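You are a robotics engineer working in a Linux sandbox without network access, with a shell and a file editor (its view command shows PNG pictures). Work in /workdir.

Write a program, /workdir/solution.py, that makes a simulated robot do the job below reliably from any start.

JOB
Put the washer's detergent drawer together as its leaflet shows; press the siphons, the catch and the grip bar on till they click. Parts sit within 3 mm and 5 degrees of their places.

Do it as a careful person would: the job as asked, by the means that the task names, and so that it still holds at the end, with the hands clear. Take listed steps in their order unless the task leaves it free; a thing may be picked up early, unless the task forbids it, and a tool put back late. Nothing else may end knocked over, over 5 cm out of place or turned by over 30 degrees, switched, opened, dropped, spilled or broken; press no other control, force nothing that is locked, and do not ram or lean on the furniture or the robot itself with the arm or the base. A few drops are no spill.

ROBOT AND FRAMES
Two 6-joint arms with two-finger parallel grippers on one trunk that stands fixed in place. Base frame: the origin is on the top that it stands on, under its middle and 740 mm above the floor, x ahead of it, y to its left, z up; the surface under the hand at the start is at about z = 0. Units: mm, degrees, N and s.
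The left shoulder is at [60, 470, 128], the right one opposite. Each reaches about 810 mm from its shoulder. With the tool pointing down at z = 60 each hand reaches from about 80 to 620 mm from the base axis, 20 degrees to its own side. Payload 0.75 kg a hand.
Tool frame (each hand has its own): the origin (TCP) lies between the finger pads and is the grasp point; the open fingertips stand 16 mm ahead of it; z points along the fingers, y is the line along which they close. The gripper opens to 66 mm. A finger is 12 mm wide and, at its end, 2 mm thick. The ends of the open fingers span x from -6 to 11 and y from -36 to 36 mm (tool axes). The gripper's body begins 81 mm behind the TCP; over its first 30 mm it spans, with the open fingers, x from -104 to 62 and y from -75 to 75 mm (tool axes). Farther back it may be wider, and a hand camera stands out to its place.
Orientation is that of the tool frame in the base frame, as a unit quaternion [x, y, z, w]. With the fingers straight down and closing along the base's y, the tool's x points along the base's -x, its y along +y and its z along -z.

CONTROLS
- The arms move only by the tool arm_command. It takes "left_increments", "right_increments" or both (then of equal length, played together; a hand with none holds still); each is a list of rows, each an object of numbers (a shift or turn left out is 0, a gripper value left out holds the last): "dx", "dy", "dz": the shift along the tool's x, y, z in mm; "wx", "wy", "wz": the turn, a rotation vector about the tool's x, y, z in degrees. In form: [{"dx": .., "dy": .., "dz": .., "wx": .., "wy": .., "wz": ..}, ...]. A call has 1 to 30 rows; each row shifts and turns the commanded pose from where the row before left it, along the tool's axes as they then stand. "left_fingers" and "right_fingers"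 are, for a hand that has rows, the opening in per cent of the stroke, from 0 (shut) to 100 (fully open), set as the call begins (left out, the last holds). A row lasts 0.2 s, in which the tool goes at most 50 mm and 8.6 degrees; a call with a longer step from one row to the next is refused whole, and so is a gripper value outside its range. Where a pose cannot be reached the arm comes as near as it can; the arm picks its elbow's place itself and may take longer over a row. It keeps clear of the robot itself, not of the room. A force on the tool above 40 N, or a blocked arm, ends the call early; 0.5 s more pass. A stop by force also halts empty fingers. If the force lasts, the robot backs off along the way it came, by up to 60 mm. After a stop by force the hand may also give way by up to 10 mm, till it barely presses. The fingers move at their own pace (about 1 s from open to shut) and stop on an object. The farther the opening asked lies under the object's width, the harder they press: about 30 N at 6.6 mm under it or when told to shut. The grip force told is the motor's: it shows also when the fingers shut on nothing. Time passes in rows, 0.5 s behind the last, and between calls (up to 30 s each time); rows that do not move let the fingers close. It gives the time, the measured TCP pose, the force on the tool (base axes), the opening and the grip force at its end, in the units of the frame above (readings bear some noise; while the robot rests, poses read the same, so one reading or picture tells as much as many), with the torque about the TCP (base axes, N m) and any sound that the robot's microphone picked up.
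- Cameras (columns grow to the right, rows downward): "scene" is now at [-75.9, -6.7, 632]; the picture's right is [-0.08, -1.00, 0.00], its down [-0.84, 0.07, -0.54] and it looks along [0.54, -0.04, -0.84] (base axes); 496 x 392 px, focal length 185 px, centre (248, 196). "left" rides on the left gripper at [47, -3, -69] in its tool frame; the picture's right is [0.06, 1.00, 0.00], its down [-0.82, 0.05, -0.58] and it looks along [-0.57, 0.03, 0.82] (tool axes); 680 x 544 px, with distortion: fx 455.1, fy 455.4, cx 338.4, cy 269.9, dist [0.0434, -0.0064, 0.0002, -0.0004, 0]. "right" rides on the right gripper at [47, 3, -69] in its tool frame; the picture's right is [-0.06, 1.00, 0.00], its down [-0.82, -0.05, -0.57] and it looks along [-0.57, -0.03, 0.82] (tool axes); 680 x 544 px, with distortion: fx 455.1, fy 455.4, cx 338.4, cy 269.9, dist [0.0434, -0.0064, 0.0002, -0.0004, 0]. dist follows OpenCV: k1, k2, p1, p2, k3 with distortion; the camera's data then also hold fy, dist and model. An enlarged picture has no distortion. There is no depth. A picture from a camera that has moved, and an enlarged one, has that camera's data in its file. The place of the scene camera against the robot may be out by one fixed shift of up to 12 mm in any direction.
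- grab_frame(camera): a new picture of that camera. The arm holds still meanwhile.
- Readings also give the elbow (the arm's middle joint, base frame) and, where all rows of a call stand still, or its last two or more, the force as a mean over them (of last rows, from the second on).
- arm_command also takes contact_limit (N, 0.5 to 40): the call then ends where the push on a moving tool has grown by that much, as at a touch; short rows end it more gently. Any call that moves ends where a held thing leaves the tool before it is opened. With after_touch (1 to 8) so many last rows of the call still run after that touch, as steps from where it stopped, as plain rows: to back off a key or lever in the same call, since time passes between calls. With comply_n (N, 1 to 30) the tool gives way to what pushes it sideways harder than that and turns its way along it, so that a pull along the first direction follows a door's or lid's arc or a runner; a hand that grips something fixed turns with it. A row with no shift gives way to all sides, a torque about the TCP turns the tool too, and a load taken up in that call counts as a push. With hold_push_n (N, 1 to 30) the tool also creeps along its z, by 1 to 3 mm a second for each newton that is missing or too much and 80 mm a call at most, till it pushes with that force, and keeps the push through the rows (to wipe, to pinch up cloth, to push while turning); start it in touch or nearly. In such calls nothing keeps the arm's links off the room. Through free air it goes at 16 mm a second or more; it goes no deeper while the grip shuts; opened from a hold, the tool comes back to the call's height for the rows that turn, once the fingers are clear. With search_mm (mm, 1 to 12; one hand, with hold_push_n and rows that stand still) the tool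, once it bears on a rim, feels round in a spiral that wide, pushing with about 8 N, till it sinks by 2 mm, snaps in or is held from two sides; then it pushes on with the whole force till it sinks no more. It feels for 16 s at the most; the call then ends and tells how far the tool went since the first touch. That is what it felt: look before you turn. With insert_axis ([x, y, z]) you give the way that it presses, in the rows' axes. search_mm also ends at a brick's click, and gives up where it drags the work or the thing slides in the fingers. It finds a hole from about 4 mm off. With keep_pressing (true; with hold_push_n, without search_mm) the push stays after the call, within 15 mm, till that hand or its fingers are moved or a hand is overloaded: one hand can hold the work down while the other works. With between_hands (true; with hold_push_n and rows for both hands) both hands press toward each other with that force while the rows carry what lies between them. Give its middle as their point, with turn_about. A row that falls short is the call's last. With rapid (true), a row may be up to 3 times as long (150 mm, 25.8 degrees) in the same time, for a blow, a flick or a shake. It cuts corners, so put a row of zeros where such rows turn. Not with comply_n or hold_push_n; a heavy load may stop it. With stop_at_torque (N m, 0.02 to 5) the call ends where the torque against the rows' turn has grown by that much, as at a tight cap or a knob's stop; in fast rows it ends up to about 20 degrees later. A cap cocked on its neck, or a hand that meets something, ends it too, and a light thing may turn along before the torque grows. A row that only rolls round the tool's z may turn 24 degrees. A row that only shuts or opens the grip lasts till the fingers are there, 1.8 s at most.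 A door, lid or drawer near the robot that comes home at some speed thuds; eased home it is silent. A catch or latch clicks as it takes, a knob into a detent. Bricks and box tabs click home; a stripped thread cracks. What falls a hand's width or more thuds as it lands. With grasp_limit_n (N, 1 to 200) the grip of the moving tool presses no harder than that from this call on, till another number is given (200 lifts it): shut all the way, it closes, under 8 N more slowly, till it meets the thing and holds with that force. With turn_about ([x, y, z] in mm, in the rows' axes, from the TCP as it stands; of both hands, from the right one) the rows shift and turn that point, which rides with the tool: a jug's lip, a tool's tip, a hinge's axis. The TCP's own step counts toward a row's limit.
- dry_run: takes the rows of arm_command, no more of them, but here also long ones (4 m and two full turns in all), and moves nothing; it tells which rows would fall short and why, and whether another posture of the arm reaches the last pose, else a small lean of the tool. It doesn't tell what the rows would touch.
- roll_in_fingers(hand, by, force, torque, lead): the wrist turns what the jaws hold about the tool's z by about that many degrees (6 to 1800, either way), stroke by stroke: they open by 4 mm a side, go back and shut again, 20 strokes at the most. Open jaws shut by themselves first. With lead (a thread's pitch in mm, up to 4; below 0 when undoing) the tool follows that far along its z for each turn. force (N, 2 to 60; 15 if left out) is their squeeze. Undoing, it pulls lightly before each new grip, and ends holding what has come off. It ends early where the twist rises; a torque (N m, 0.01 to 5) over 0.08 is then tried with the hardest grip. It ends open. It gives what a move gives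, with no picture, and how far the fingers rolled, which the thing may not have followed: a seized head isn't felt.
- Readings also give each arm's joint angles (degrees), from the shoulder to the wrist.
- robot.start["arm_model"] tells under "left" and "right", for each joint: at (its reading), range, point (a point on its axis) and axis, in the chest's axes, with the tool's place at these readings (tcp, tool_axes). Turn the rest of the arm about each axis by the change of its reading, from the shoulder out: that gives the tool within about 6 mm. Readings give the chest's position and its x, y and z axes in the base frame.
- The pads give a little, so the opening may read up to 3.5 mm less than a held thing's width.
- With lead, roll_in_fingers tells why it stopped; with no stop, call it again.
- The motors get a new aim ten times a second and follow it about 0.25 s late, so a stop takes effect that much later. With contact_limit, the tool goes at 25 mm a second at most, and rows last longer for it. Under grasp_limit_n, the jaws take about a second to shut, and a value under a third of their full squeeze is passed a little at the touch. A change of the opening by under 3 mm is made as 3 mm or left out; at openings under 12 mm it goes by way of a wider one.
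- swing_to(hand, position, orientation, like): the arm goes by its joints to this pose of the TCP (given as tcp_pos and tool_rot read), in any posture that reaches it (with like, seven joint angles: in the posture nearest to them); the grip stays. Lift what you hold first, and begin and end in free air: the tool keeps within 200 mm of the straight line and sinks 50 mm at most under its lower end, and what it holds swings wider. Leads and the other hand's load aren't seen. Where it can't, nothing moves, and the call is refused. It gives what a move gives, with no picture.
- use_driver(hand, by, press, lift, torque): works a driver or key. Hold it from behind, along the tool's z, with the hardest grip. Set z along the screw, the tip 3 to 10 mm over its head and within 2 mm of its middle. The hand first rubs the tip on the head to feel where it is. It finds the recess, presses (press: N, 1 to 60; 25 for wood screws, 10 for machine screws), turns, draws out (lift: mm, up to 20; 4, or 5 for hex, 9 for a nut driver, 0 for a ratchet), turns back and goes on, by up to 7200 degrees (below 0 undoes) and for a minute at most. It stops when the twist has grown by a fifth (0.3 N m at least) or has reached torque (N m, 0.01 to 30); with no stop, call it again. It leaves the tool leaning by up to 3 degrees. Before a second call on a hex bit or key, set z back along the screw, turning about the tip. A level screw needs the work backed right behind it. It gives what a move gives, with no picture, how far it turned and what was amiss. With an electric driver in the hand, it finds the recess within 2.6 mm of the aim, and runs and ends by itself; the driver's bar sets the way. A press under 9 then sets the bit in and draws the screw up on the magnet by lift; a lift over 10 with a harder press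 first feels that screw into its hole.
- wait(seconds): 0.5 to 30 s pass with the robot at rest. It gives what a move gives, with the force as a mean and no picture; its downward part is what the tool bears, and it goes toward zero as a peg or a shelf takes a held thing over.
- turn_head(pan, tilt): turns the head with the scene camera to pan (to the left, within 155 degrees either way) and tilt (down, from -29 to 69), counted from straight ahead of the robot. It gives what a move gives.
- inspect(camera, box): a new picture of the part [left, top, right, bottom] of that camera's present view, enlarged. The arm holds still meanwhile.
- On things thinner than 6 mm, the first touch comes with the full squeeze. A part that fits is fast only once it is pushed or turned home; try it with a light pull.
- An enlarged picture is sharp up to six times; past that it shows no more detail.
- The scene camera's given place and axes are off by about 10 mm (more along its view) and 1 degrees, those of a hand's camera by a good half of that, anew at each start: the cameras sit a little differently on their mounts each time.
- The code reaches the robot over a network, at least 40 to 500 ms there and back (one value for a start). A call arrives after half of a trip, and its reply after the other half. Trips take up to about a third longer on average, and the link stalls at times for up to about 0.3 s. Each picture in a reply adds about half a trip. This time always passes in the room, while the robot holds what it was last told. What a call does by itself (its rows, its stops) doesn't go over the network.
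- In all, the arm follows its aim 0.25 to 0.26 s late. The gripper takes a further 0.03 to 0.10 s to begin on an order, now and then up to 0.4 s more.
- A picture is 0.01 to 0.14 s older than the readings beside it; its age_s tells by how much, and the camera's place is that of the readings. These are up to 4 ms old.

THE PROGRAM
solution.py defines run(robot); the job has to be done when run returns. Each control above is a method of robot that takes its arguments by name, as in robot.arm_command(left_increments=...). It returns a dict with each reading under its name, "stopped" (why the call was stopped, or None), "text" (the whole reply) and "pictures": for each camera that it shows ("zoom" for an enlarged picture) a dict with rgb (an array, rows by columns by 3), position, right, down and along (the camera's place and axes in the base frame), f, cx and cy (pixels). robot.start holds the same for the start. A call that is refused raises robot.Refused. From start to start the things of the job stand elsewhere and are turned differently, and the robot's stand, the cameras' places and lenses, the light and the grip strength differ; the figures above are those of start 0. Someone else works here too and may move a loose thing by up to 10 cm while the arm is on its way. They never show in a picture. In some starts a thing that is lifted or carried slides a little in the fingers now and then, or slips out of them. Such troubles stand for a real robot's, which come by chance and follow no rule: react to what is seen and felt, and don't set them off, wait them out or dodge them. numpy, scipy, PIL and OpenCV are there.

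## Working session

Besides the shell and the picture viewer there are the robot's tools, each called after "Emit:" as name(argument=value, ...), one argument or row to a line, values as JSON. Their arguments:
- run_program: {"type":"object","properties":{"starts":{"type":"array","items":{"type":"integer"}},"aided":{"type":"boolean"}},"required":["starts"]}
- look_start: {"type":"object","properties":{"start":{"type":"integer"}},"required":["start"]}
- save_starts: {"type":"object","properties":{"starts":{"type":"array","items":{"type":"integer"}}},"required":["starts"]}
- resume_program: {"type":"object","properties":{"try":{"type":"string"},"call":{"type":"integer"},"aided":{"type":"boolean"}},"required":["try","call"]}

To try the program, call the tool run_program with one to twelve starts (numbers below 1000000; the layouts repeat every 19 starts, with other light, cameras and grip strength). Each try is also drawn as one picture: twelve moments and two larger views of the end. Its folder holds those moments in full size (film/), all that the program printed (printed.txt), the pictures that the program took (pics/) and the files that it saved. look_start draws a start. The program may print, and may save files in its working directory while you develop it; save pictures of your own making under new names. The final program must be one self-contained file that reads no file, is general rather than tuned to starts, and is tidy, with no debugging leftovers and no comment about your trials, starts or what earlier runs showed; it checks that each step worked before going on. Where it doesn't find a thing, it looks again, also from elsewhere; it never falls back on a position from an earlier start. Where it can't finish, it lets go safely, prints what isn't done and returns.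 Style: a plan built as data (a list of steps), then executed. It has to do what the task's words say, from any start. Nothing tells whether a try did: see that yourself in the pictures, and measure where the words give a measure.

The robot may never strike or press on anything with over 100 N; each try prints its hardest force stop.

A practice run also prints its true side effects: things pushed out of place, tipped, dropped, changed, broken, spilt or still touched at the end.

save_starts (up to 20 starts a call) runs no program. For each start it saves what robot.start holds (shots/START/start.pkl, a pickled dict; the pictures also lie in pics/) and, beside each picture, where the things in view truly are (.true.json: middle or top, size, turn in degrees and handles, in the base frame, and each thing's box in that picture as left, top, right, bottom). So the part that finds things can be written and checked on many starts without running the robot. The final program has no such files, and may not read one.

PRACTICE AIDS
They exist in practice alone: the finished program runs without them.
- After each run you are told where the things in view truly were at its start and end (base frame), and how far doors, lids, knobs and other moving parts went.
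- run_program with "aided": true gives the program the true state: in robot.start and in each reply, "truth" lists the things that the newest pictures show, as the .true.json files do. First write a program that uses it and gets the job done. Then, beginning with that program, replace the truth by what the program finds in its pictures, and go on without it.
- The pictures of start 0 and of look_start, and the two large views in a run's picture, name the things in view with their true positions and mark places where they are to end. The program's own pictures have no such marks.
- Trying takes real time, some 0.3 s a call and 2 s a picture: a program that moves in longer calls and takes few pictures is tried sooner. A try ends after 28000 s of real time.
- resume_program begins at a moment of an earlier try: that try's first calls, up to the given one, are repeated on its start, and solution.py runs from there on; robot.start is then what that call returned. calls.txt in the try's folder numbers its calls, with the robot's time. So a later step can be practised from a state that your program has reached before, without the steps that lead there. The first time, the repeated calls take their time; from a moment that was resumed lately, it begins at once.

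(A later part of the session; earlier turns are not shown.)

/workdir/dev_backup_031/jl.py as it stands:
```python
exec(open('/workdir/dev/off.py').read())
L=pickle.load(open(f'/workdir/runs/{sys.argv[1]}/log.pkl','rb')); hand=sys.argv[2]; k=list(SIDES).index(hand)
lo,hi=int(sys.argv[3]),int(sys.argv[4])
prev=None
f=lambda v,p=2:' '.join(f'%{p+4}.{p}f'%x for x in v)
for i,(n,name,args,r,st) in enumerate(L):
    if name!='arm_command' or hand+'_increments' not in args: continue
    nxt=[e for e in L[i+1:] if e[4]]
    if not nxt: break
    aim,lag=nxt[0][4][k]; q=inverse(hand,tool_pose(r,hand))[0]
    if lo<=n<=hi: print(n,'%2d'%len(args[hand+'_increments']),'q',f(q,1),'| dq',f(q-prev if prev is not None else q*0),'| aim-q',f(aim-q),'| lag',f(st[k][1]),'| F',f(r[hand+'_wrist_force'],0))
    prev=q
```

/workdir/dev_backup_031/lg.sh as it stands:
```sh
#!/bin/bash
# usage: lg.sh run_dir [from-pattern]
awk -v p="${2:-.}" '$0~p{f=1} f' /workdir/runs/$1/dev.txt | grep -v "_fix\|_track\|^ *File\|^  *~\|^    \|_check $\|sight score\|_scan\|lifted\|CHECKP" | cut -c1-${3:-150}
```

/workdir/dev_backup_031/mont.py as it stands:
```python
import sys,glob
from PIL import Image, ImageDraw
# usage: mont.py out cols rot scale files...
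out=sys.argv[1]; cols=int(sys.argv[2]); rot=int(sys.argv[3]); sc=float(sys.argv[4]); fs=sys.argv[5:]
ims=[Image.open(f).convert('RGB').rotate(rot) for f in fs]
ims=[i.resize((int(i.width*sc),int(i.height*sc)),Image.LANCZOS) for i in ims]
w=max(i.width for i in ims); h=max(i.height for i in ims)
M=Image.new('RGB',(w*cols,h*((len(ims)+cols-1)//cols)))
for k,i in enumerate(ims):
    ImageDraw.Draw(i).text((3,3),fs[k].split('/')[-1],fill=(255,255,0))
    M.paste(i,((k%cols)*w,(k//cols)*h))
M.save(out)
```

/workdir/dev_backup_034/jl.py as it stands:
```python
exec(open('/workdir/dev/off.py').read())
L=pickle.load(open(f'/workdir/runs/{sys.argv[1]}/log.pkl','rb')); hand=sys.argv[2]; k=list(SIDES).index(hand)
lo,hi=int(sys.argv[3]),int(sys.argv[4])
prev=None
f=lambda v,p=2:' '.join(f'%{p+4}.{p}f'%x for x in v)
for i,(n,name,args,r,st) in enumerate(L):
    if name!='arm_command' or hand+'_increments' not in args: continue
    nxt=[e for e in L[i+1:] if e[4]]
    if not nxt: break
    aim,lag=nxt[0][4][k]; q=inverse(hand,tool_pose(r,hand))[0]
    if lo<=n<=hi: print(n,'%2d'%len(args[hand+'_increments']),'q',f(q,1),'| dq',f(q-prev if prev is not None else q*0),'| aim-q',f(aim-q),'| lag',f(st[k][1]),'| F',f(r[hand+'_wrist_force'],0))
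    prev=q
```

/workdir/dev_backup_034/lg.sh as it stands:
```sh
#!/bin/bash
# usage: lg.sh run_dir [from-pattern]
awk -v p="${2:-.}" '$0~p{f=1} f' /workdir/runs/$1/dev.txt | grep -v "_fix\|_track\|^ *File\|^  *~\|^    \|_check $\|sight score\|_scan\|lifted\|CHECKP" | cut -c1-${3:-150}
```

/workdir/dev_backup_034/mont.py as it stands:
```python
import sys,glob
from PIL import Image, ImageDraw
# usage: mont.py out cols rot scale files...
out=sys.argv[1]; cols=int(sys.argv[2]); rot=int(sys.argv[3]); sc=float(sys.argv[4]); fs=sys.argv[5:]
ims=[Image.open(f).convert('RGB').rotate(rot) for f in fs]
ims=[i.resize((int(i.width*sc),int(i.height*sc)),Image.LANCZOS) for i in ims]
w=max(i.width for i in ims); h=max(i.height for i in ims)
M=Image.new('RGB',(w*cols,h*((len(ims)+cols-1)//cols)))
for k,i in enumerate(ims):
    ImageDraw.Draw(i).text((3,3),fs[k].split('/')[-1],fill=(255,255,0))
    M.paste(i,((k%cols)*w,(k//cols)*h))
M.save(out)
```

Emit:
run_program(
  starts=[45,46,47,48,49,50,51,52,53,54,55,56],
)

```text
start 45: the program ran to its end; ended at 1372 s after 600 calls; force stops 0; side effects: none; picture: runs/035_start45/film.png
truly, at the start (base frame, mm): long divider middle [201.0, 0.0, 33.0], turned -90.0 degrees; short divider middle [209.0, 310.0, 40.0], turned -90.0 degrees; liquid flap middle [269.0, 310.0, 40.0], turned -90.0 degrees; softener cup middle [424.0, -230.0, 39.0], turned -90.0 degrees; bleach cup middle [342.0, -271.0, 39.0], turned -163.0 degrees; front panel middle [306.0, 406.0, 46.0], turned 107.0 degrees; softener siphon middle [324.0, -416.0, 16.0], turned -66.0 degrees; bleach siphon middle [457.0, -381.0, 22.0], turned -30.0 degrees; release catch middle [166.0, -5.0, 18.0], turned 119.0 degrees; grip bar middle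 [353.0, 331.0, 17.0], turned -61.0 degrees; drawer body middle [339.0, 3.0, 37.0], turned -90.0 degrees; detergent drawer board middle [329.0, 10.0, 12.0], turned -90.0 degrees; detergent drawer leaflet middle [602.0, 37.0, 133.0], turned -90.0 degrees
truly, at the end (base frame, mm): long divider middle [342.0, 0.0, 39.0], turned -90.0 degrees; short divider middle [311.0, -45.0, 46.0], turned -180.0 degrees; liquid flap middle [310.0, 45.0, 46.0], turned -179.0 degrees; softener cup middle [375.0, 68.0, 45.0], turned -90.0 degrees; bleach cup middle [376.0, -12.0, 45.0], turned 90.0 degrees; front panel middle [339.0, 142.0, 48.0], turned -90.0 degrees; softener siphon middle [375.0, 68.0, 50.0], turned -116.0 degrees; bleach siphon middle [376.0, -12.0, 50.0], turned -108.0 degrees; release catch middle [375.0, -85.0, 60.0], turned 91.0 degrees; grip bar middle [339.0, 145.0, 85.0], turned -90.0 degrees; new impeller middle [189.0, -770.0, 13.0], turned -90.0 degrees

start 46: the program ran to its end; ended at 1068 s after 440 calls; force stops 6, the hardest at 52 N; side effects: none; picture: runs/035_start46/film.png
truly, at the start (base frame, mm): long divider middle [201.0, 0.0, 33.0], turned -90.0 degrees; short divider middle [209.0, 310.0, 40.0], turned -90.0 degrees; liquid flap middle [269.0, 310.0, 40.0], turned -90.0 degrees; softener cup middle [424.0, -230.0, 39.0], turned -90.0 degrees; bleach cup middle [298.0, -271.0, 39.0], turned 79.0 degrees; front panel middle [486.0, 294.0, 46.0], turned 86.0 degrees; softener siphon middle [376.0, -360.0, 22.0], turned -146.0 degrees; bleach siphon middle [312.0, -412.0, 16.0], turned -108.0 degrees; release catch middle [121.0, -36.0, 9.0], turned -38.0 degrees; grip bar middle [343.0, 315.0, 17.0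], turned 36.0 degrees; drawer body middle [339.0, 4.0, 37.0], turned -90.0 degrees; detergent drawer board middle [329.0, 10.0, 12.0], turned -90.0 degrees; detergent drawer leaflet middle [599.0, 10.0, 133.0], turned -90.0 degrees
truly, at the end (base frame, mm): long divider middle [342.0, 1.0, 39.0], turned -90.0 degrees; short divider middle [311.0, -44.0, 46.0], turned -180.0 degrees; liquid flap middle [310.0, 47.0, 46.0], turned 180.0 degrees; softener cup middle [374.0, 69.0, 45.0], turned -90.0 degrees; bleach cup middle [374.0, -10.0, 45.0], turned -90.0 degrees; front panel middle [486.0, 295.0, 46.0], turned 86.0 degrees; softener siphon middle [374.0, 69.0, 50.0], turned -81.0 degrees; bleach siphon middle [312.0, -412.0, 16.0], turned -108.0 degrees; release catch middle [121.0, -36.0, 9.0], turned -38.0 degrees; grip bar middle [343.0, 317.0, 17.0], turned 36.0 degrees
Setback: the right arm was stopped in row 5 (right hand): the force on the tool passed its limit at 47 N (the readings are from after the stop); the commanded pose is now the measured one.
Setback: the right arm was stopped in row 3 (right hand): the force on the tool passed its limit at 44 N (the readings are from after the stop); the commanded pose is now the measured one.
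Setback: the right arm was stopped in row 5 (right hand): the force on the tool passed its limit at 52 N (the readings are from after the stop); the commanded pose is now the measured one.
Setback: the right arm was stopped in row 3 (right hand): the force on the tool passed its limit at 43 N (the readings are from after the stop); the commanded pose is now the measured one.
Setback: the right arm was stopped in row 3 (right hand): the force on the tool passed its limit at 42 N (the readings are from after the stop); the commanded pose is now the measured one.
Setback: the right arm was stopped in row 4 (right hand): the force on the tool passed its limit at 50 N (the readings are from after the stop); the commanded pose is now the measured one.
FAILED bleach siphon

start 47: the program ran to its end; ended at 1209 s after 548 calls; force stops 0; side effects: none; picture: runs/035_start47/film.png
truly, at the start (base frame, mm): long divider middle [251.0, 0.0, 33.0], turned -90.0 degrees; short divider middle [259.0, 310.0, 40.0], turned -90.0 degrees; liquid flap middle [319.0, 310.0, 40.0], turned -90.0 degrees; softener cup middle [531.0, -259.0, 39.0], turned 162.0 degrees; bleach cup middle [370.0, -218.0, 39.0], turned 89.0 degrees; front panel middle [386.0, 352.0, 46.0], turned 163.0 degrees; softener siphon middle [385.0, -279.0, 22.0], turned -101.0 degrees; bleach siphon middle [446.0, -373.0, 22.0], turned 175.0 degrees; release catch middle [215.0, -187.0, 17.0], turned 51.0 degrees; grip bar middle [484.0, 390.0, 17.0], turned 35.0 degrees; drawer body middle [389.0, 3.0, 37.0], turned -90.0 degrees; detergent drawer board middle [379.0, 10.0, 12.0], turned -90.0 degrees; detergent drawer leaflet middle [649.0, 10.0, 133.0], turned -90.0 degrees
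truly, at the end (base frame, mm): long divider middle [392.0, -3.0, 39.0], turned -90.0 degrees; short divider middle [360.0, -48.0, 46.0], turned 179.0 degrees; liquid flap middle [361.0, 43.0, 46.0], turned -1.0 degrees; softener cup middle [426.0, 65.0, 45.0], turned 90.0 degrees; bleach cup middle [424.0, -15.0, 45.0], turned 90.0 degrees; front panel middle [390.0, 139.0, 48.0], turned -90.0 degrees; softener siphon middle [426.0, 65.0, 50.0], turned -153.0 degrees; bleach siphon middle [424.0, -15.0, 50.0], turned -148.0 degrees; release catch middle [424.0, -88.0, 60.0], turned 90.0 degrees; grip bar middle [390.0, 143.0, 85.0], turned 90.0 degrees

start 48: the program ran to its end; ended at 1260 s after 567 calls; force stops 0; side effects: none; picture: runs/035_start48/film.png
truly, at the start (base frame, mm): long divider middle [251.0, 0.0, 33.0], turned -90.0 degrees; short divider middle [259.0, 310.0, 40.0], turned -90.0 degrees; liquid flap middle [319.0, 310.0, 40.0], turned -90.0 degrees; softener cup middle [559.0, -280.0, 37.0], turned 33.0 degrees; bleach cup middle [364.0, -397.0, 39.0], turned -53.0 degrees; front panel middle [461.0, 403.0, 46.0], turned -160.0 degrees; softener siphon middle [382.0, -258.0, 22.0], turned -32.0 degrees; bleach siphon middle [448.0, -415.0, 15.0], turned -103.0 degrees; release catch middle [193.0, 65.0, 9.0], turned -136.0 degrees; grip bar middle [371.0, 339.0, 17.0], turned -156.0 degrees; drawer body middle [389.0, 4.0, 37.0], turned -90.0 degrees; detergent drawer board middle [379.0, 10.0, 12.0], turned -90.0 degrees; detergent drawer leaflet middle [649.0, 10.0, 133.0], turned -90.0 degrees
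truly, at the end (base frame, mm): long divider middle [394.0, 2.0, 39.0], turned -89.0 degrees; short divider middle [363.0, -44.0, 46.0], turned 1.0 degrees; liquid flap middle [363.0, 47.0, 46.0], turned 1.0 degrees; softener cup middle [427.0, 70.0, 45.0], turned 91.0 degrees; bleach cup middle [428.0, -9.0, 45.0], turned 91.0 degrees; front panel middle [391.0, 143.0, 48.0], turned -89.0 degrees; softener siphon middle [427.0, 70.0, 50.0], turned -132.0 degrees; bleach siphon middle [428.0, -9.0, 50.0], turned -77.0 degrees; release catch middle [429.0, -83.0, 60.0], turned 91.0 degrees; grip bar middle [391.0, 147.0, 85.0], turned -89.0 degrees; new impeller middle [239.0, -770.0, 13.0], turned -90.0 degrees

start 49: the program ran to its end; ended at 1357 s after 588 calls; force stops 0; side effects: none; picture: runs/035_start49/film.png
truly, at the start (base frame, mm): long divider middle [251.0, 0.0, 33.0], turned -90.0 degrees; short divider middle [259.0, 310.0, 40.0], turned -90.0 degrees; liquid flap middle [319.0, 310.0, 40.0], turned -90.0 degrees; softener cup middle [471.0, -243.0, 39.0], turned 20.0 degrees; bleach cup middle [384.0, -230.0, 39.0], turned -90.0 degrees; front panel middle [449.0, 239.0, 46.0], turned -90.0 degrees; softener siphon middle [533.0, -314.0, 22.0], turned -179.0 degrees; bleach siphon middle [490.0, -379.0, 22.0], turned -111.0 degrees; release catch middle [310.0, -326.0, 18.0], turned -2.0 degrees; grip bar middle [506.0, 383.0, 17.0], turned 136.0 degrees; drawer body middle [389.0, 4.0, 37.0], turned -90.0 degrees; detergent drawer board middle [379.0, 10.0, 12.0], turned -90.0 degrees; detergent drawer leaflet middle [649.0, 10.0, 133.0], turned -90.0 degrees
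truly, at the end (base frame, mm): long divider middle [393.0, 2.0, 39.0], turned -91.0 degrees; softener cup middle [426.0, 70.0, 45.0], turned 89.0 degrees; bleach cup middle [425.0, -10.0, 45.0], turned -90.0 degrees; front panel middle [393.0, 144.0, 48.0], turned -91.0 degrees; softener siphon middle [426.0, 70.0, 50.0], turned -89.0 degrees; release catch middle [425.0, -83.0, 60.0], turned 90.0 degrees; grip bar middle [393.0, 147.0, 85.0], turned 89.0 degrees; new impeller middle [239.0, -770.0, 13.0], turned -90.0 degrees

start 50: the program ran to its end; ended at 1409 s after 590 calls; force stops 0; side effects: none; picture: runs/035_start50/film.png
truly, at the start (base frame, mm): long divider middle [251.0, 0.0, 33.0], turned -90.0 degrees; short divider middle [259.0, 310.0, 40.0], turned -90.0 degrees; liquid flap middle [319.0, 310.0, 40.0], turned -90.0 degrees; softener cup middle [371.0, -414.0, 36.0], turned 180.0 degrees; bleach cup middle [384.0, -230.0, 39.0], turned -90.0 degrees; front panel middle [476.0, 262.0, 46.0], turned -91.0 degrees; softener siphon middle [350.0, -327.0, 22.0], turned -13.0 degrees; bleach siphon middle [540.0, -230.0, 21.0], turned 30.0 degrees; release catch middle [194.0, -128.0, 12.0], turned 26.0 degrees; grip bar middle [538.0, 331.0, 17.0], turned 124.0 degrees; drawer body middle [389.0, 3.0, 37.0], turned -90.0 degrees; detergent drawer board middle [379.0, 10.0, 12.0], turned -90.0 degrees; detergent drawer leaflet middle [649.0, 10.0, 133.0], turned -90.0 degrees
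truly, at the end (base frame, mm): long divider middle [394.0, -4.0, 39.0], turned -90.0 degrees; short divider middle [362.0, -49.0, 46.0], turned 0.0 degrees; liquid flap middle [362.0, 42.0, 46.0], turned 0.0 degrees; softener cup middle [426.0, 65.0, 45.0], turned -90.0 degrees; bleach cup middle [426.0, -16.0, 45.0], turned -90.0 degrees; front panel middle [392.0, 138.0, 48.0], turned -90.0 degrees; softener siphon middle [426.0, 65.0, 50.0], turned -138.0 degrees; bleach siphon middle [426.0, -16.0, 50.0], turned -114.0 degrees; release catch middle [427.0, -88.0, 60.0], turned 91.0 degrees; grip bar middle [392.0, 141.0, 85.0], turned 90.0 degrees; new impeller middle [239.0, -770.0, 13.0], turned -90.0 degrees
Setback: the bleach cup isn't where it was.

start 51: the program ran to its end; ended at 1441 s after 666 calls; force stops 0; side effects: none; picture: runs/035_start51/film.png
truly, at the start (base frame, mm): long divider middle [251.0, 0.0, 33.0], turned -90.0 degrees; short divider middle [259.0, 310.0, 40.0], turned -90.0 degrees; liquid flap middle [319.0, 310.0, 40.0], turned -90.0 degrees; softener cup middle [508.0, -299.0, 39.0], turned 131.0 degrees; bleach cup middle [341.0, -385.0, 39.0], turned 90.0 degrees; front panel middle [440.0, 336.0, 46.0], turned -165.0 degrees; softener siphon middle [563.0, -384.0, 14.0], turned -77.0 degrees; bleach siphon middle [414.0, -367.0, 22.0], turned -101.0 degrees; grip bar middle [355.0, 312.0, 17.0], turned -16.0 degrees; drawer body middle [389.0, 3.0, 37.0], turned -90.0 degrees; detergent drawer board middle [379.0, 10.0, 12.0], turned -90.0 degrees; detergent drawer leaflet middle [649.0, 10.0, 133.0], turned -90.0 degrees
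truly, at the end (base frame, mm): long divider middle [393.0, -1.0, 39.0], turned -90.0 degrees; liquid flap middle [362.0, 43.0, 46.0], turned 0.0 degrees; softener cup middle [426.0, 66.0, 45.0], turned 90.0 degrees; front panel middle [390.0, 140.0, 48.0], turned -90.0 degrees; softener siphon middle [426.0, 66.0, 50.0], turned -140.0 degrees; grip bar middle [390.0, 144.0, 85.0], turned -90.0 degrees; new impeller middle [239.0, -770.0, 13.0], turned -90.0 degrees
Setback: the fingers didn't close on the grip bar as they should.

start 52: the program ran to its end; ended at 833 s after 358 calls; force stops 0; side effects: none; picture: runs/035_start52/film.png
truly, at the start (base frame, mm): long divider middle [251.0, 0.0, 33.0], turned -90.0 degrees; short divider middle [259.0, 310.0, 40.0], turned -90.0 degrees; liquid flap middle [319.0, 310.0, 40.0], turned -90.0 degrees; softener cup middle [565.0, -291.0, 37.0], turned 40.0 degrees; bleach cup middle [391.0, -249.0, 39.0], turned 76.0 degrees; front panel middle [435.0, 267.0, 46.0], turned -32.0 degrees; softener siphon middle [515.0, -437.0, 13.0], turned -118.0 degrees; bleach siphon middle [361.0, -416.0, 14.0], turned -63.0 degrees; release catch middle [317.0, -218.0, 18.0], turned -108.0 degrees; drawer body middle [389.0, 4.0, 37.0], turned -90.0 degrees; detergent drawer board middle [379.0, 10.0, 12.0], turned -90.0 degrees; detergent drawer leaflet middle [649.0, 10.0, 133.0], turned -90.0 degrees
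truly, at the end (base frame, mm): long divider middle [392.0, 0.0, 39.0], turned -90.0 degrees; softener cup middle [578.0, -285.0, 35.0], turned 33.0 degrees; bleach cup middle [391.0, -249.0, 39.0], turned 76.0 degrees; front panel middle [435.0, 267.0, 46.0], turned -32.0 degrees; softener siphon middle [515.0, -437.0, 13.0], turned -118.0 degrees; bleach siphon middle [361.0, -417.0, 14.0], turned -64.0 degrees; release catch middle [317.0, -218.0, 18.0], turned -108.0 degrees; grip bar middle [427.0, 408.0, 17.0], turned -46.0 degrees; new impeller middle [239.0, -770.0, 13.0], turned -90.0 degrees
Setback: the softener cup isn't where it was.
Setback: the fingers didn't close on the softener cup as they should.
Setback: the fingers didn't close on the softener cup as they should.
Setback: the fingers didn't close on the softener cup as they should.
Setback: the fingers didn't close on the softener cup as they should.
Setback: the fingers didn't close on the softener cup as they should.
FAILED softener cup

start 53: the program ran to its end; ended at 1752 s after 738 calls; force stops 2, the hardest at 40 N; side effects: none; picture: runs/035_start53/film.png
truly, at the start (base frame, mm): long divider middle [251.0, 0.0, 33.0], turned -90.0 degrees; short divider middle [259.0, 310.0, 40.0], turned -90.0 degrees; liquid flap middle [319.0, 310.0, 40.0], turned -90.0 degrees; softener cup middle [474.0, -230.0, 39.0], turned -90.0 degrees; bleach cup middle [351.0, -241.0, 39.0], turned 74.0 degrees; front panel middle [388.0, 466.0, 13.0], turned -103.0 degrees; softener siphon middle [427.0, -345.0, 22.0], turned -140.0 degrees; bleach siphon middle [510.0, -405.0, 16.0], turned -64.0 degrees; release catch middle [180.0, -119.0, 9.0], turned 144.0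 degrees; grip bar middle [508.0, 302.0, 17.0], turned 71.0 degrees; drawer body middle [389.0, 3.0, 37.0], turned -90.0 degrees; detergent drawer board middle [379.0, 10.0, 12.0], turned -90.0 degrees; detergent drawer leaflet middle [649.0, 10.0, 133.0], turned -90.0 degrees
truly, at the end (base frame, mm): long divider middle [388.0, 3.0, 39.0], turned -90.0 degrees; softener cup middle [421.0, 71.0, 45.0], turned -90.0 degrees; bleach cup middle [420.0, -10.0, 45.0], turned -89.0 degrees; front panel middle [385.0, 144.0, 48.0], turned -90.0 degrees; softener siphon middle [421.0, 71.0, 50.0], turned -86.0 degrees; bleach siphon middle [420.0, -10.0, 50.0], turned -103.0 degrees; release catch middle [421.0, -82.0, 60.0], turned 91.0 degrees; grip bar middle [385.0, 147.0, 85.0], turned 90.0 degrees; new impeller middle [239.0, -770.0, 13.0], turned -90.0 degrees
Setback: the grip bar isn't where it was.
Setback: the grip bar isn't seen in its seat.
Setback: the grip bar doesn't click.
Setback: the grip bar doesn't click.
Setback: the grip bar doesn't click.
Setback: the grip bar doesn't click.
FAILED grip bar

start 54: the program ran to its end; ended at 1241 s after 569 calls; force stops 0; side effects: none; picture: runs/035_start54/film.png
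truly, at the start (base frame, mm): long divider middle [251.0, -50.0, 33.0], turned -90.0 degrees; short divider middle [259.0, 260.0, 40.0], turned -90.0 degrees; liquid flap middle [319.0, 260.0, 40.0], turned -90.0 degrees; softener cup middle [485.0, -294.0, 39.0], turned -65.0 degrees; bleach cup middle [384.0, -280.0, 39.0], turned -90.0 degrees; front panel middle [420.0, 238.0, 46.0], turned -93.0 degrees; softener siphon middle [452.0, -431.0, 22.0], turned 88.0 degrees; bleach siphon middle [501.0, -434.0, 22.0], turned -53.0 degrees; release catch middle [301.0, -387.0, 18.0], turned 99.0 degrees; grip bar middle [402.0, 339.0, 17.0], turned 162.0 degrees; drawer body middle [389.0, -47.0, 37.0], turned -90.0 degrees; detergent drawer board middle [379.0, -40.0, 12.0], turned -90.0 degrees
truly, at the end (base frame, mm): long divider middle [391.0, -47.0, 39.0], turned -90.0 degrees; short divider middle [360.0, -93.0, 46.0], turned -180.0 degrees; softener cup middle [424.0, 21.0, 45.0], turned -90.0 degrees; bleach cup middle [424.0, -59.0, 45.0], turned 90.0 degrees; front panel middle [388.0, 94.0, 48.0], turned -90.0 degrees; softener siphon middle [424.0, 21.0, 50.0], turned -58.0 degrees; bleach siphon middle [424.0, -59.0, 50.0], turned -78.0 degrees; release catch middle [425.0, -132.0, 60.0], turned 90.0 degrees; grip bar middle [388.0, 98.0, 85.0], turned -89.0 degrees

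start 55: the program ran to its end; ended at 1365 s after 531 calls; force stops 0; side effects: none; picture: runs/035_start55/film.png
truly, at the start (base frame, mm): long divider middle [251.0, 0.0, 33.0], turned -90.0 degrees; short divider middle [259.0, 310.0, 40.0], turned -90.0 degrees; liquid flap middle [319.0, 310.0, 40.0], turned -90.0 degrees; softener cup middle [483.0, -240.0, 39.0], turned 96.0 degrees; bleach cup middle [378.0, -262.0, 39.0], turned 2.0 degrees; front panel middle [541.0, 270.0, 46.0], turned 97.0 degrees; softener siphon middle [496.0, -447.0, 13.0], turned -138.0 degrees; bleach siphon middle [349.0, -367.0, 22.0], turned -141.0 degrees; release catch middle [309.0, -317.0, 18.0], turned 100.0 degrees; drawer body middle [389.0, 3.0, 37.0], turned -90.0 degrees; detergent drawer board middle [379.0, 10.0, 12.0], turned -90.0 degrees; detergent drawer leaflet middle [649.0, 10.0, 133.0], turned -90.0 degrees
truly, at the end (base frame, mm): long divider middle [393.0, -1.0, 39.0], turned -90.0 degrees; softener cup middle [425.0, 67.0, 45.0], turned 90.0 degrees; bleach cup middle [426.0, -13.0, 45.0], turned 90.0 degrees; front panel middle [391.0, 141.0, 48.0], turned -90.0 degrees; softener siphon middle [425.0, 67.0, 50.0], turned 68.0 degrees; release catch middle [427.0, -86.0, 60.0], turned 91.0 degrees; grip bar middle [391.0, 144.0, 85.0], turned -89.0 degrees; new impeller middle [239.0, -770.0, 13.0], turned -90.0 degrees

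start 56: the program ran to its end; ended at 1272 s after 603 calls; force stops 0; side effects: none; picture: runs/035_start56/film.png
truly, at the start (base frame, mm): long divider middle [251.0, 0.0, 33.0], turned -90.0 degrees; short divider middle [259.0, 310.0, 40.0], turned -90.0 degrees; liquid flap middle [319.0, 310.0, 40.0], turned -90.0 degrees; softener cup middle [507.0, -408.0, 38.0], turned -39.0 degrees; bleach cup middle [485.0, -226.0, 39.0], turned -130.0 degrees; front panel middle [595.0, 320.0, 11.0], turned -102.0 degrees; softener siphon middle [403.0, -250.0, 22.0], turned -120.0 degrees; bleach siphon middle [368.0, -341.0, 22.0], turned -95.0 degrees; release catch middle [158.0, -36.0, 9.0], turned 49.0 degrees; grip bar middle [372.0, 352.0, 17.0], turned 19.0 degrees; drawer body middle [389.0, 4.0, 37.0], turned -90.0 degrees; detergent drawer board middle [379.0, 10.0, 12.0], turned -90.0 degrees; detergent drawer leaflet middle [649.0, 10.0, 133.0], turned -90.0 degrees
truly, at the end (base frame, mm): long divider middle [392.0, -3.0, 39.0], turned -90.0 degrees; liquid flap middle [361.0, 42.0, 46.0], turned 0.0 degrees; softener cup middle [425.0, 65.0, 45.0], turned 90.0 degrees; bleach cup middle [424.0, -15.0, 45.0], turned -90.0 degrees; front panel middle [390.0, 139.0, 48.0], turned -90.0 degrees; softener siphon middle [425.0, 65.0, 50.0], turned -70.0 degrees; bleach siphon middle [424.0, -15.0, 50.0], turned -99.0 degrees; release catch middle [426.0, -87.0, 60.0], turned 91.0 degrees; grip bar middle [390.0, 143.0, 85.0], turned 90.0 degrees
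```

```bash
cd /workdir; python3 dev/sm.py 035_start46; python3 dev/sm.py 035_start52;  python3 dev/sm.py 035_start53; python3 dev/sm.py 035_start5[01]
```

```text
== 035_start46 [439 1061s] FA
  survey           s s s s s s s s
  long divider     @43 L.70 L.78 P(r,20/20) p.81 G-1.1 63 52 44 42 39 1 -0 C.85[0.6 0.3]
  liquid flap      @88 L.75 L.67 P(l,0/0) p.70 G-0.8 w 62 w 48 w 42 w 36 w 4 -0 C.72[0.3 0.4]
  short divider    @130 L.83 L.83 P(l,40/40) p.81 G-1.0 65 49 43 39 3 0 C.82[1.2 0.3]
  softener cup     @172 L.84 L.88 P(r,30/30) p.83 G-1.1 66~63 51 48 42 31 14 9 0 C.77[0.8 0.2]
  bleach cup       @221 L.88 L.90 P(r,20/20) p.53 G-1.1 65 53 48 45 22 12 8 3 -0 C.77[0.5 0.0]
  softener siphon  @273 L.83 L.82 P(r,41/40) p.82 G-1.6 36~42 32~35 30 27 24 +9 <snap> +16 +22 C.72[0.4 0.6]
  bleach siphon    @326 L.72 L.69 P(r*,10/20) p.86 
     !@341 STOPPED stopped in row 5 (right hand): the force on the tool passed its limit at 47 N (the readings are from after the stop); the 
       
     !@342 SETBACK why=the right arm was stopped in row 5 (right hand): the force on the tool passed its limit at 47 N (the readings are from
       L.78 L.81 P(r*,20/10) p.85 
     !@361 STOPPED stopped in row 3 (right hand): the force on the tool passed its limit at 44 N (the readings are from after the stop); the 
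       
     !@362 SETBACK why=the right arm was stopped in row 3 (right hand): the force on the tool passed its limit at 44 N (the readings are from
       L.78 L.71 P(r*,20/10) p.86 
     !@379 STOPPED stopped in row 5 (right hand): the force on the tool passed its limit at 52 N (the readings are from after the stop); the 
       
     !@380 SETBACK why=the right arm was stopped in row 5 (right hand): the force on the tool passed its limit at 52 N (the readings are from
       L.68 L.61 L.79 P(r*,24/12) p.78 
     !@399 STOPPED stopped in row 3 (right hand): the force on the tool passed its limit at 43 N (the readings are from after the stop); the 
       
     !@400 SETBACK why=the right arm was stopped in row 3 (right hand): the force on the tool passed its limit at 43 N (the readings are from
       L.75 L.74 P(r*,15/34) p.79 
     !@420 STOPPED stopped in row 3 (right hand): the force on the tool passed its limit at 42 N (the readings are from after the stop); the 
       
     !@421 SETBACK why=the right arm was stopped in row 3 (right hand): the force on the tool passed its limit at 42 N (the readings are from
       L.77 L.80 P(r*,10/20) p.88 
     !@435 STOPPED stopped in row 4 (right hand): the force on the tool passed its limit at 50 N (the readings are from after the stop); the 
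       
     !@436 SETBACK why=the right arm was stopped in row 4 (right hand): the force on the tool passed its limit at 50 N (the readings are from
       
     !@439 FAILED bleach siphon
      
== 035_start52 [357 829s] FAI
  survey           s s s s s s s s
  long divider     @45 L.76 L.87 P(r,30/30) p.77 G-1.1 w 65~68 w 51 46 46 46~49 47 48 50 RETRY 57 53 47 44 37~46 36~46 38~46 40~46 RETRY w 58~62 54 48 44 40 2 0 C.84[0.7 0.4]
  liquid flap      @140 L.77 L.74 P(l,10/10) p.61 G-1.1 w 64 w 46 w 44 w 42 w 44 w 45 w 47 w 46 w 46 RETRY w 58 w 52 w 47 w 42 w 38 w 4 w -0 C.61[0.7 0.5]
  short divider    @214 L.83 L.82 P(l,40/40) p.79 G-0.7 w 61 51 w 45 w 43 w 38 w 14 w 0 C.80[0.8 0.4]
  softener cup     @261 L.58 L.91 P(r,45/50) f.50 p.18 
     !@269 SETBACK why=the softener cup isn't where it was
       L.88 L.87 P(r,35/40) p.83 G-3.0 
     !@288 SETBACK why=the fingers didn't close on the softener cup as they should
       L.88 L.88 P(r,25/30) p.83 G-3.0 
     !@306 SETBACK why=the fingers didn't close on the softener cup as they should
       L.88 L.88 P(r,35/40) p.64 G-3.0 
     !@323 SETBACK why=the fingers didn't close on the softener cup as they should
       L.89 L.91 P(r,45/50) p.89 G-3.0 
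     !@339 SETBACK why=the fingers didn't close on the softener cup as they should
       L.87 L.88 P(r,37/40) p.89 G-3.0 
     !@357 SETBACK why=the fingers didn't close on the softener cup as they should
       
     !@357 FAILED softener cup
      
== 035_start53 [735 1737s] FA
  survey           s s s s s s s s
  long divider     @43 L.74 L.87 P(r,30/30) p.82 G-1.1 63 51 46 41 3 -0 C.81[0.6 0.1]
  liquid flap      @83 L.75 L.67 P(l,10/10) p.79 G-0.8 63 53 48 46 44 40 w 3 0 C.83[0.9 0.4]
  short divider    @132 L.82 L.80 P(l,40/40) p.76 G-1.1 67 47 40 3 0 C.80[1.3 0.2]
  softener cup     @175 L.84 L.87 P(r,40/40) p.80 G-0.8 58 52 40 21 12 6 2 0 C.81[0.8 0.3]
  bleach cup       @226 L.87 L.88 P(r,30/30) p.53 G-0.8 62 51 45 19 12 9 1 C.76[0.3 0.3]
  softener siphon  @275 L.84 L.79 P(r,40/40) p.85 G-1.4 w 46 w 35 w 31 w 29 w 23 +9 +16 <snap> +22 C.58[1.2 1.3]
  bleach siphon    @326 L.81 L.79 P(r*,21/10) p.84 G-1.4 L.87 L.81 P(r,40/40) p.84 G-1.4 44 33 28 24 +9 +16 <snap> +22 C.75[0.8 0.4]
  release catch    @400 L.84 L.79 P(r,39/50) p.84 G-1.3 28 w 17 w 11 w 7 +9 <snap> +16 +22 C.67[0.9 0.4]
  front panel      @443 L.77 L.77 P(l*,39/62) f.00 p.77 G-1.3 L.71 L.73 P(l,10/10) p.79 G-1.0 66 57 53 50 47 45 4 0 C.72[0.7 0.4]
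  grip bar         @522 L.81 L.80 P(l,10/10) p.03 
     !@531 SETBACK why=the grip bar isn't where it was
       L.77 L.59 L.79 P(l,10/10) p.83 G-0.8 24 12 7 7 7 7 7 RETRY 20 12 9 7 7 7 4 <snap> +9 +16 C.73[3.3 3.5] 
     !@608 SETBACK why=the grip bar isn't seen in its seat
       L.66 L.75 L.70 P(l,5/0) p.85 G-1.1 -2 +9 +16 +22 +27 +31 +35 +39 1 
     !@642 SETBACK why=the grip bar doesn't click
       L.75 L.73 P(l,4/0) p.83 G-0.8 0 +9 +16 +22 +27 +31 +35 
     !@665 STOPPED stopped in row 4 (left hand): the force on the tool passed its limit at 40 N (the readings are from after the stop); the c
       -1 
     !@673 SETBACK why=the grip bar doesn't click
       L.76 L.73 P(l,3/1) p.82 G-1.1 -1 +9 +16 +22 +27 +31 +35 0 
     !@704 SETBACK why=the grip bar doesn't click
       L.76 L.73 P(l,3/1) p.82 G-0.8 -2 +9 +16 +22 +27 +31 +35 
     !@727 STOPPED stopped in row 5 (left hand): the force on the tool passed its limit at 40 N (the readings are from after the stop); the c
       -1 
     !@735 SETBACK why=the grip bar doesn't click
       
     !@735 FAILED grip bar
      
== 035_start50 [588 1399s] CH
  survey           s s s s s s s s
  long divider     @43 L.79 L.80 P(l,30/30) p.84 G-1.2 62 52 45 42 39 -0 C.85[0.2 0.4]
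  liquid flap      @83 L.77 L.69 P(l,20/20) p.71 G-0.8 67 53 46 39 2 0 C.87[0.4 0.1]
  short divider    @127 L.82 L.77 P(l,40/40) p.71 G-1.0 61 55 48 44 40 4 -1 C.91[0.4 0.9]
  softener cup     @177 L.88 L.89 P(r,34/50) f.00 p.91 G-0.8 56 55 48 39 21 15 6 2 -1 C.73[0.8 0.3]
  bleach cup       @231 L.85 L.81 P(r,30/30) p.43 
     !@240 SETBACK why=the bleach cup isn't where it was
       L.85 L.81 P(r,30/30) p.85 G-0.8 w 63 w 47 w 49 w 49 w 51 w 50 RETRY w 61 w 53 w 45 w 43 w 19 w 12 w 10 w 6 w 2 w 0 C.68[0.6 0.5]
  softener siphon  @311 L.66 L.69 P(r,41/40) p.84 G-1.5 41 31 24 +9 <snap> +16 +22 C.86[0.9 0.7]
  bleach siphon    @354 s s s s s s s s s s s s s s s s s s s s L.38 L.82 L.80 P(r,43/30) p.82 G-1.5 44 34 28 23 +9 <snap> +16 +22 C.79[0.9 1.1]
  release catch    @449 L.82 L.80 P(r,36/40) p.64 G-1.2 22 w 14 w 10 w 8 +9 <snap> +16 +22 C.63[0.6 0.6]
  front panel      @492 L.78 L.78 P(l,10/10) p.85 G-0.8 65 58 55 52 50 47 46 3 0 C.69[0.6 0.1]
  grip bar         @546 L.80 L.68 P(l,11/10) p.69 G-0.8 27 12 7 3 +9 <snap> +16 +22 C.69[0.3 1.0]
== 035_start51 [664 1432s] CH
  survey           s s s s s s s s
  long divider     @43 L.70 L.75 P(r,30/30) p.88 G-1.0 63 50 46 41 2 0 C.81[0.8 0.3]
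  liquid flap      @85 L.75 L.66 P(l,10/10) p.75 G-1.0 w 64 w 50 w 50 w 53 w 53 w 50 w 48 w 46 w 40 w 3 -0 C.72[0.7 0.4]
  short divider    @143 L.83 L.80 P(l,40/40) p.74 G-1.0 63 53 47 44 41 9 0 C.87[0.9 0.2]
  softener cup     @192 L.86 L.84 P(r,30/30) p.82 G-1.0 55 46 43 23 20 20 19 21 16 12 7 1 -0 C.79[0.6 0.2]
  bleach cup       @263 L.81 L.89 P(r,30/30) p.49 G-1.0 61 50 47 46 w 45 19 w 13 10 6 w 1 w 0 C.69[1.1 0.1]
  softener siphon  @320 L.68 L.79 L.83 P(r,38/40) p.75 G-1.4 42 34 28 26 +9 <snap> +16 +22 C.70[1.0 0.2]
  bleach siphon    @369 L.83 L.82 P(r,40/40) p.78 G-1.4 47 34 28 25 +9 <snap> +16 +22 C.82[0.3 0.3]
  release catch    @415 L.82 L.80 P(l*,11/10) f.40 p.85 G-1.1 L.82 L.83 P(r,51/40) p.46 G-1.1 w 28 w 16 w 13 w 8 +9 +16 <snap> +22 C.72[0.7 0.7]
  front panel      @492 L.73 L.81 P(l,10/10) p.76 G-0.7 69 52 51 50 49 50 51 52 RETRY w 65 w 59 53 w 49 47 1 1 C.73[0.7 0.1]
  grip bar         @563 L.48 L.79 L.69 P(l,16/10) p.76 G-16.0 
     !@588 SETBACK why=the fingers didn't close on the grip bar as they should
       L.72 L.57 L.74 P(l,2/0) p.72 G-0.7 w 26 w 11 w 6 w 6 w 7 w 6 w 6 RETRY w 23 w 12 w 8 w 6 w 5 w 2 +9 +16 +22 +27 <snap> +31 C.71[0.9 3.0]
```

```bash
cd /workdir; dev/lg.sh 035_start46 "STEP bleach siphon" 220 | head -24; python3 dev/jl.py 035_start46 right 335 343;  dev/lg.sh 035_start52 "STEP softener cup" 220 | head -24; python3 dev/mont.py /tmp/m.png 3 0 0.7 $(awk '/STEP bleach siphon/,0' runs/035_start46/dev.txt | grep -o "v[0-9]*_\(locate\|pregrasp\)" | head -3 | sed 's|.*|runs/035_start46/&.jpg|') $(awk '/STEP softener cup/,0' runs/035_start52/dev.txt | grep -o "v[0-9]*_\(locate\|pregrasp\)" | head -6 | sed 's|.*|runs/035_start52/&.jpg|')
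```

```text
[326 777s] STEP bleach siphon
[329 786s] v159_locate score=0.72 moved=[-0.48 0.06 0.42 -0.27 0.32 -0.15] at=[-27.2 -412.1 15.3]
[332 794s] v161_locate score=0.69 moved=[-0.17 0.46 0.01 0.18 -0.21 0.17] at=[-27.7 -412.1 15.7]
[332 794s] plan part=bleach siphon hand=right final=False leans=(9.96 20.00) width=16 joints=[48.1 18.7 107.1 -19.2 63.6 117.3]
[338 815s] v163_pregrasp score=0.86 all=0.82 colour=0.85 n=120 moved=[0.45 -0.33 0.57 -0.03 0.01 0.03] arm=[-0.48 -1.89 0.51]
[341 823s] STOPPED stopped in row 5 (right hand): the force on the tool passed its limit at 47 N (the readings are from after the stop); the commanded pose is now the measured one
[342 824s] SETBACK why=the right arm was stopped in row 5 (right hand): the force on the tool passed its limit at 47 N (the readings are from after the stop); the commanded pose is now the measured one
[348 837s] v165_locate score=0.78 moved=[-0.43 0.02 -0.27 -0.12 0.18 -0.47] at=[-27.4 -411.9 16.3]
[351 846s] v167_locate score=0.81 moved=[-0.56 -0.48 -0.57 0.26 -0.33 0.25] at=[-27.8 -411.9 16.0]
[351 846s] plan part=bleach siphon hand=right final=False leans=(20.13 10.00) width=16 joints=[44.9 15.4 110.7 -9.3 56.7 -70.7]
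[356 862s] v169_pregrasp score=0.85 all=0.85 colour=0.81 n=148 moved=[0.43 0.96 0.50 -0.08 0.09 0.00] arm=[-0.36 0.23 0.76]
[361 872s] STOPPED stopped in row 3 (right hand): the force on the tool passed its limit at 44 N (the readings are from after the stop); the commanded pose is now the measured one
[362 873s] SETBACK why=the right arm was stopped in row 3 (right hand): the force on the tool passed its limit at 44 N (the readings are from after the stop); the commanded pose is now the measured one
[368 887s] v171_locate score=0.78 moved=[0.96 -1.04 0.03 -0.42 0.48 -0.14] at=[-28.0 -411.4 15.9]
[371 895s] v173_locate score=0.71 moved=[-1.06 0.56 -0.26 0.35 -0.40 0.18] at=[-27.0 -412.5 16.0]
[371 895s] plan part=bleach siphon hand=right final=False leans=(19.89 10.00) width=16 joints=[43.0 16.1 109.2 -9.4 58.6 107.3]
[376 913s] v175_pregrasp score=0.86 all=0.83 colour=0.86 n=119 moved=[1.38 -0.50 0.97 -0.03 -0.04 0.14] arm=[-0.90 -0.86 -0.18]
[379 920s] STOPPED stopped in row 5 (right hand): the force on the tool passed its limit at 52 N (the readings are from after the stop); the commanded pose is now the measured one
[380 922s] SETBACK why=the right arm was stopped in row 5 (right hand): the force on the tool passed its limit at 52 N (the readings are from after the stop); the commanded pose is now the measured one
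[384 932s] v177_locate score=0.68 moved=[0.39 -2.46 -4.16 -4.85 6.9 -5.3] at=[-26.7 -412.4 16.7]
[386 938s] v179_locate score=0.61 moved=[-1.95 1.67 1.20 6.5 -6.7 11.4] at=[-26.3 -414.9 12.5]
[388 942s] v181_locate score=0.79 moved=[0.14 -0.68 1.53 -0.46 1.00 -5.6] at=[-28.2 -413.2 13.7]
[388 942s] plan part=bleach siphon hand=right final=False leans=(23.83 12.00) width=17 joints=[49.2 17.9 109.1 -11.3 57.5 -65.3]
[392 957s] v183_pregrasp score=0.78 all=0.81 colour=0.79 n=172 moved=[0.26 0.62 0.92 0.09 -0.09 -0.03] arm=[-0.53 1.98 0.85]
335 25 q  -7.2 -26.3 139.7  14.2  55.9   9.7 | dq   9.00  -2.98   3.10  -3.05  -4.41 121.62 | aim-q  -0.05  -0.96   0.00   0.30  -0.61  -0.00 | lag   0.09  -0.66  -0.50   0.27  -0.02  -0.10 | F    8   -1    2
336 25 q   1.4 -28.5 142.8  11.4  50.9 131.5 | dq   8.58  -2.20   3.18  -2.80  -4.95 121.77 | aim-q   0.06  -1.02   0.17   0.20  -0.65  -0.13 | lag   0.02  -0.50  -0.45   0.30  -0.16  -0.10 | F    7   -1    0
337  5 q   1.3 -19.8 143.0  11.6  50.5 131.7 | dq  -0.05   8.77   0.20   0.24  -0.42   0.15 | aim-q  -0.05   0.00   0.07   0.02  -0.34  -0.42 | lag  -0.01  -0.40  -0.36   0.29  -0.26  -0.13 | F   -0    0    4
339  6 q   1.3 -19.5 143.0  11.6  50.5 131.6 | dq  -0.03   0.21   0.01   0.04   0.04  -0.06 | aim-q  -0.02  -0.21   0.06  -0.01  -0.38  -0.35 | lag  -0.01  -0.53  -0.33   0.21  -0.24  -0.21 | F   -2    0    2
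340  6 q   2.3 -13.2 145.6  12.4  41.3 130.9 | dq   0.99   6.35   2.54   0.80  -9.19  -0.71 | aim-q  -0.01   0.17   0.30   0.26  -0.65  -0.51 | lag  -0.01  -0.53  -0.33   0.21  -0.24  -0.21 | F    1   -0    4
341  5 q   2.7  -9.8 146.9  13.6  36.3 129.8 | dq   0.39   3.44   1.35   1.13  -5.05  -1.10 | aim-q  -0.00   0.00   0.00   0.00   0.00  -0.00 | lag  -0.04  -0.58  -0.23   0.20  -0.32  -0.27 | F   -4    2    5
343  3 q   2.7  -9.8 146.9  13.5  36.3 129.8 | dq   0.03  -0.02  -0.01  -0.01   0.02   0.04 | aim-q  -0.07  -0.58  -0.23   0.21  -0.32  -0.31 | lag  -0.04  -0.58  -0.23   0.20  -0.32  -0.27 | F   -1    0    4
[261 596s] STEP softener cup
[263 600s] v144_locate score=0.58 moved=[-0.41 -2.35 -3.31 2.82 2.63 1.66] at=[176.5 -291.2 37.5]
[265 605s] v146_locate score=0.91 moved=[0.77 3.20 3.00 -2.77 -2.69 -1.57] at=[176.1 -293.5 34.2]
[265 605s] plan part=softener cup hand=right final=True leans=(44.85 49.98) width=3 joints=[68.0 42.0 67.3 -53.5 60.6 91.7]
[269 618s] v148_pregrasp score=0.18 all=0.42 colour=0.72 n=360 moved=[2.26 0.97 0.93 -0.27 -0.20 -0.15] arm=[0.15 1.48 -0.79]
[269 618s] SETBACK why=the softener cup isn't where it was
[272 625s] v150_locate score=0.88 moved=[-0.44 -0.16 1.11 -0.02 -0.19 -0.07] at=[176.9 -290.3 37.2]
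[274 631s] v152_locate score=0.87 moved=[0.66 -1.62 -1.78 0.26 0.34 -0.10] at=[176.4 -290.5 38.3]
[274 631s] plan part=softener cup hand=right final=True leans=(34.73 39.98) width=3 joints=[65.6 42.7 60.8 -39.9 63.9 80.1]
[278 643s] v154_pregrasp score=0.83 all=0.85 colour=0.99 n=262 moved=[-0.52 3.41 1.65 -0.00 -0.17 0.18] arm=[-2.19 4.56 -3.88]
[283 654s] gripped gap=0.00 width=3 miss=[-1.28 0.08 -0.75 -0.06 0.70 0.22] after=[-1.28 -0.11 -0.60 -0.06 0.70 0.21]
[288 664s] SETBACK why=the fingers didn't close on the softener cup as they should
[291 670s] v156_locate score=0.88 moved=[-0.25 -1.86 0.14 -0.21 -0.19 -0.03] at=[176.6 -288.7 38.1]
[293 676s] v158_locate score=0.88 moved=[0.67 -0.51 -1.14 0.15 0.27 -0.12] at=[176.3 -290.5 38.3]
[293 676s] plan part=softener cup hand=right final=True leans=(25.09 29.98) width=3 joints=[63.1 45.1 52.2 -27.5 70.3 70.1]
[296 686s] v160_pregrasp score=0.83 all=0.85 colour=0.99 n=302 moved=[-0.53 1.96 1.31 -0.06 -0.14 0.13] arm=[-1.26 2.82 -1.76]
[301 697s] gripped gap=0.00 width=3 miss=[-0.03 0.58 -0.77 -0.22 0.52 -0.09] after=[0.05 0.32 -0.55 -0.22 0.52 -0.09]
[306 707s] SETBACK why=the fingers didn't close on the softener cup as they should
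[308 710s] v162_locate score=0.88 moved=[0.82 -1.99 -1.98 -0.34 0.11 -0.01] at=[176.5 -289.1 38.4]
[311 719s] v164_locate score=0.88 moved=[-0.37 -0.77 1.10 0.23 0.04 -0.12] at=[177.3 -291.1 36.5]
[311 719s] plan part=softener cup hand=right final=True leans=(34.97 39.98) width=3 joints=[64.1 43.9 55.9 -37.1 66.1 -104.2]
[314 727s] v166_pregrasp score=0.64 all=0.79 colour=0.91 n=430 moved=[-0.14 1.31 0.27 -0.05 -0.04 0.03] arm=[0.30 1.51 -0.02]
[318 736s] gripped gap=0.00 width=3 miss=[0.30 -0.28 -1.37 -0.09 0.02 -0.05] after=[-0.25 -0.73 0.63 0.06 -0.03 -0.17]
[323 747s] SETBACK why=the fingers didn't close on the softener cup as they should
```

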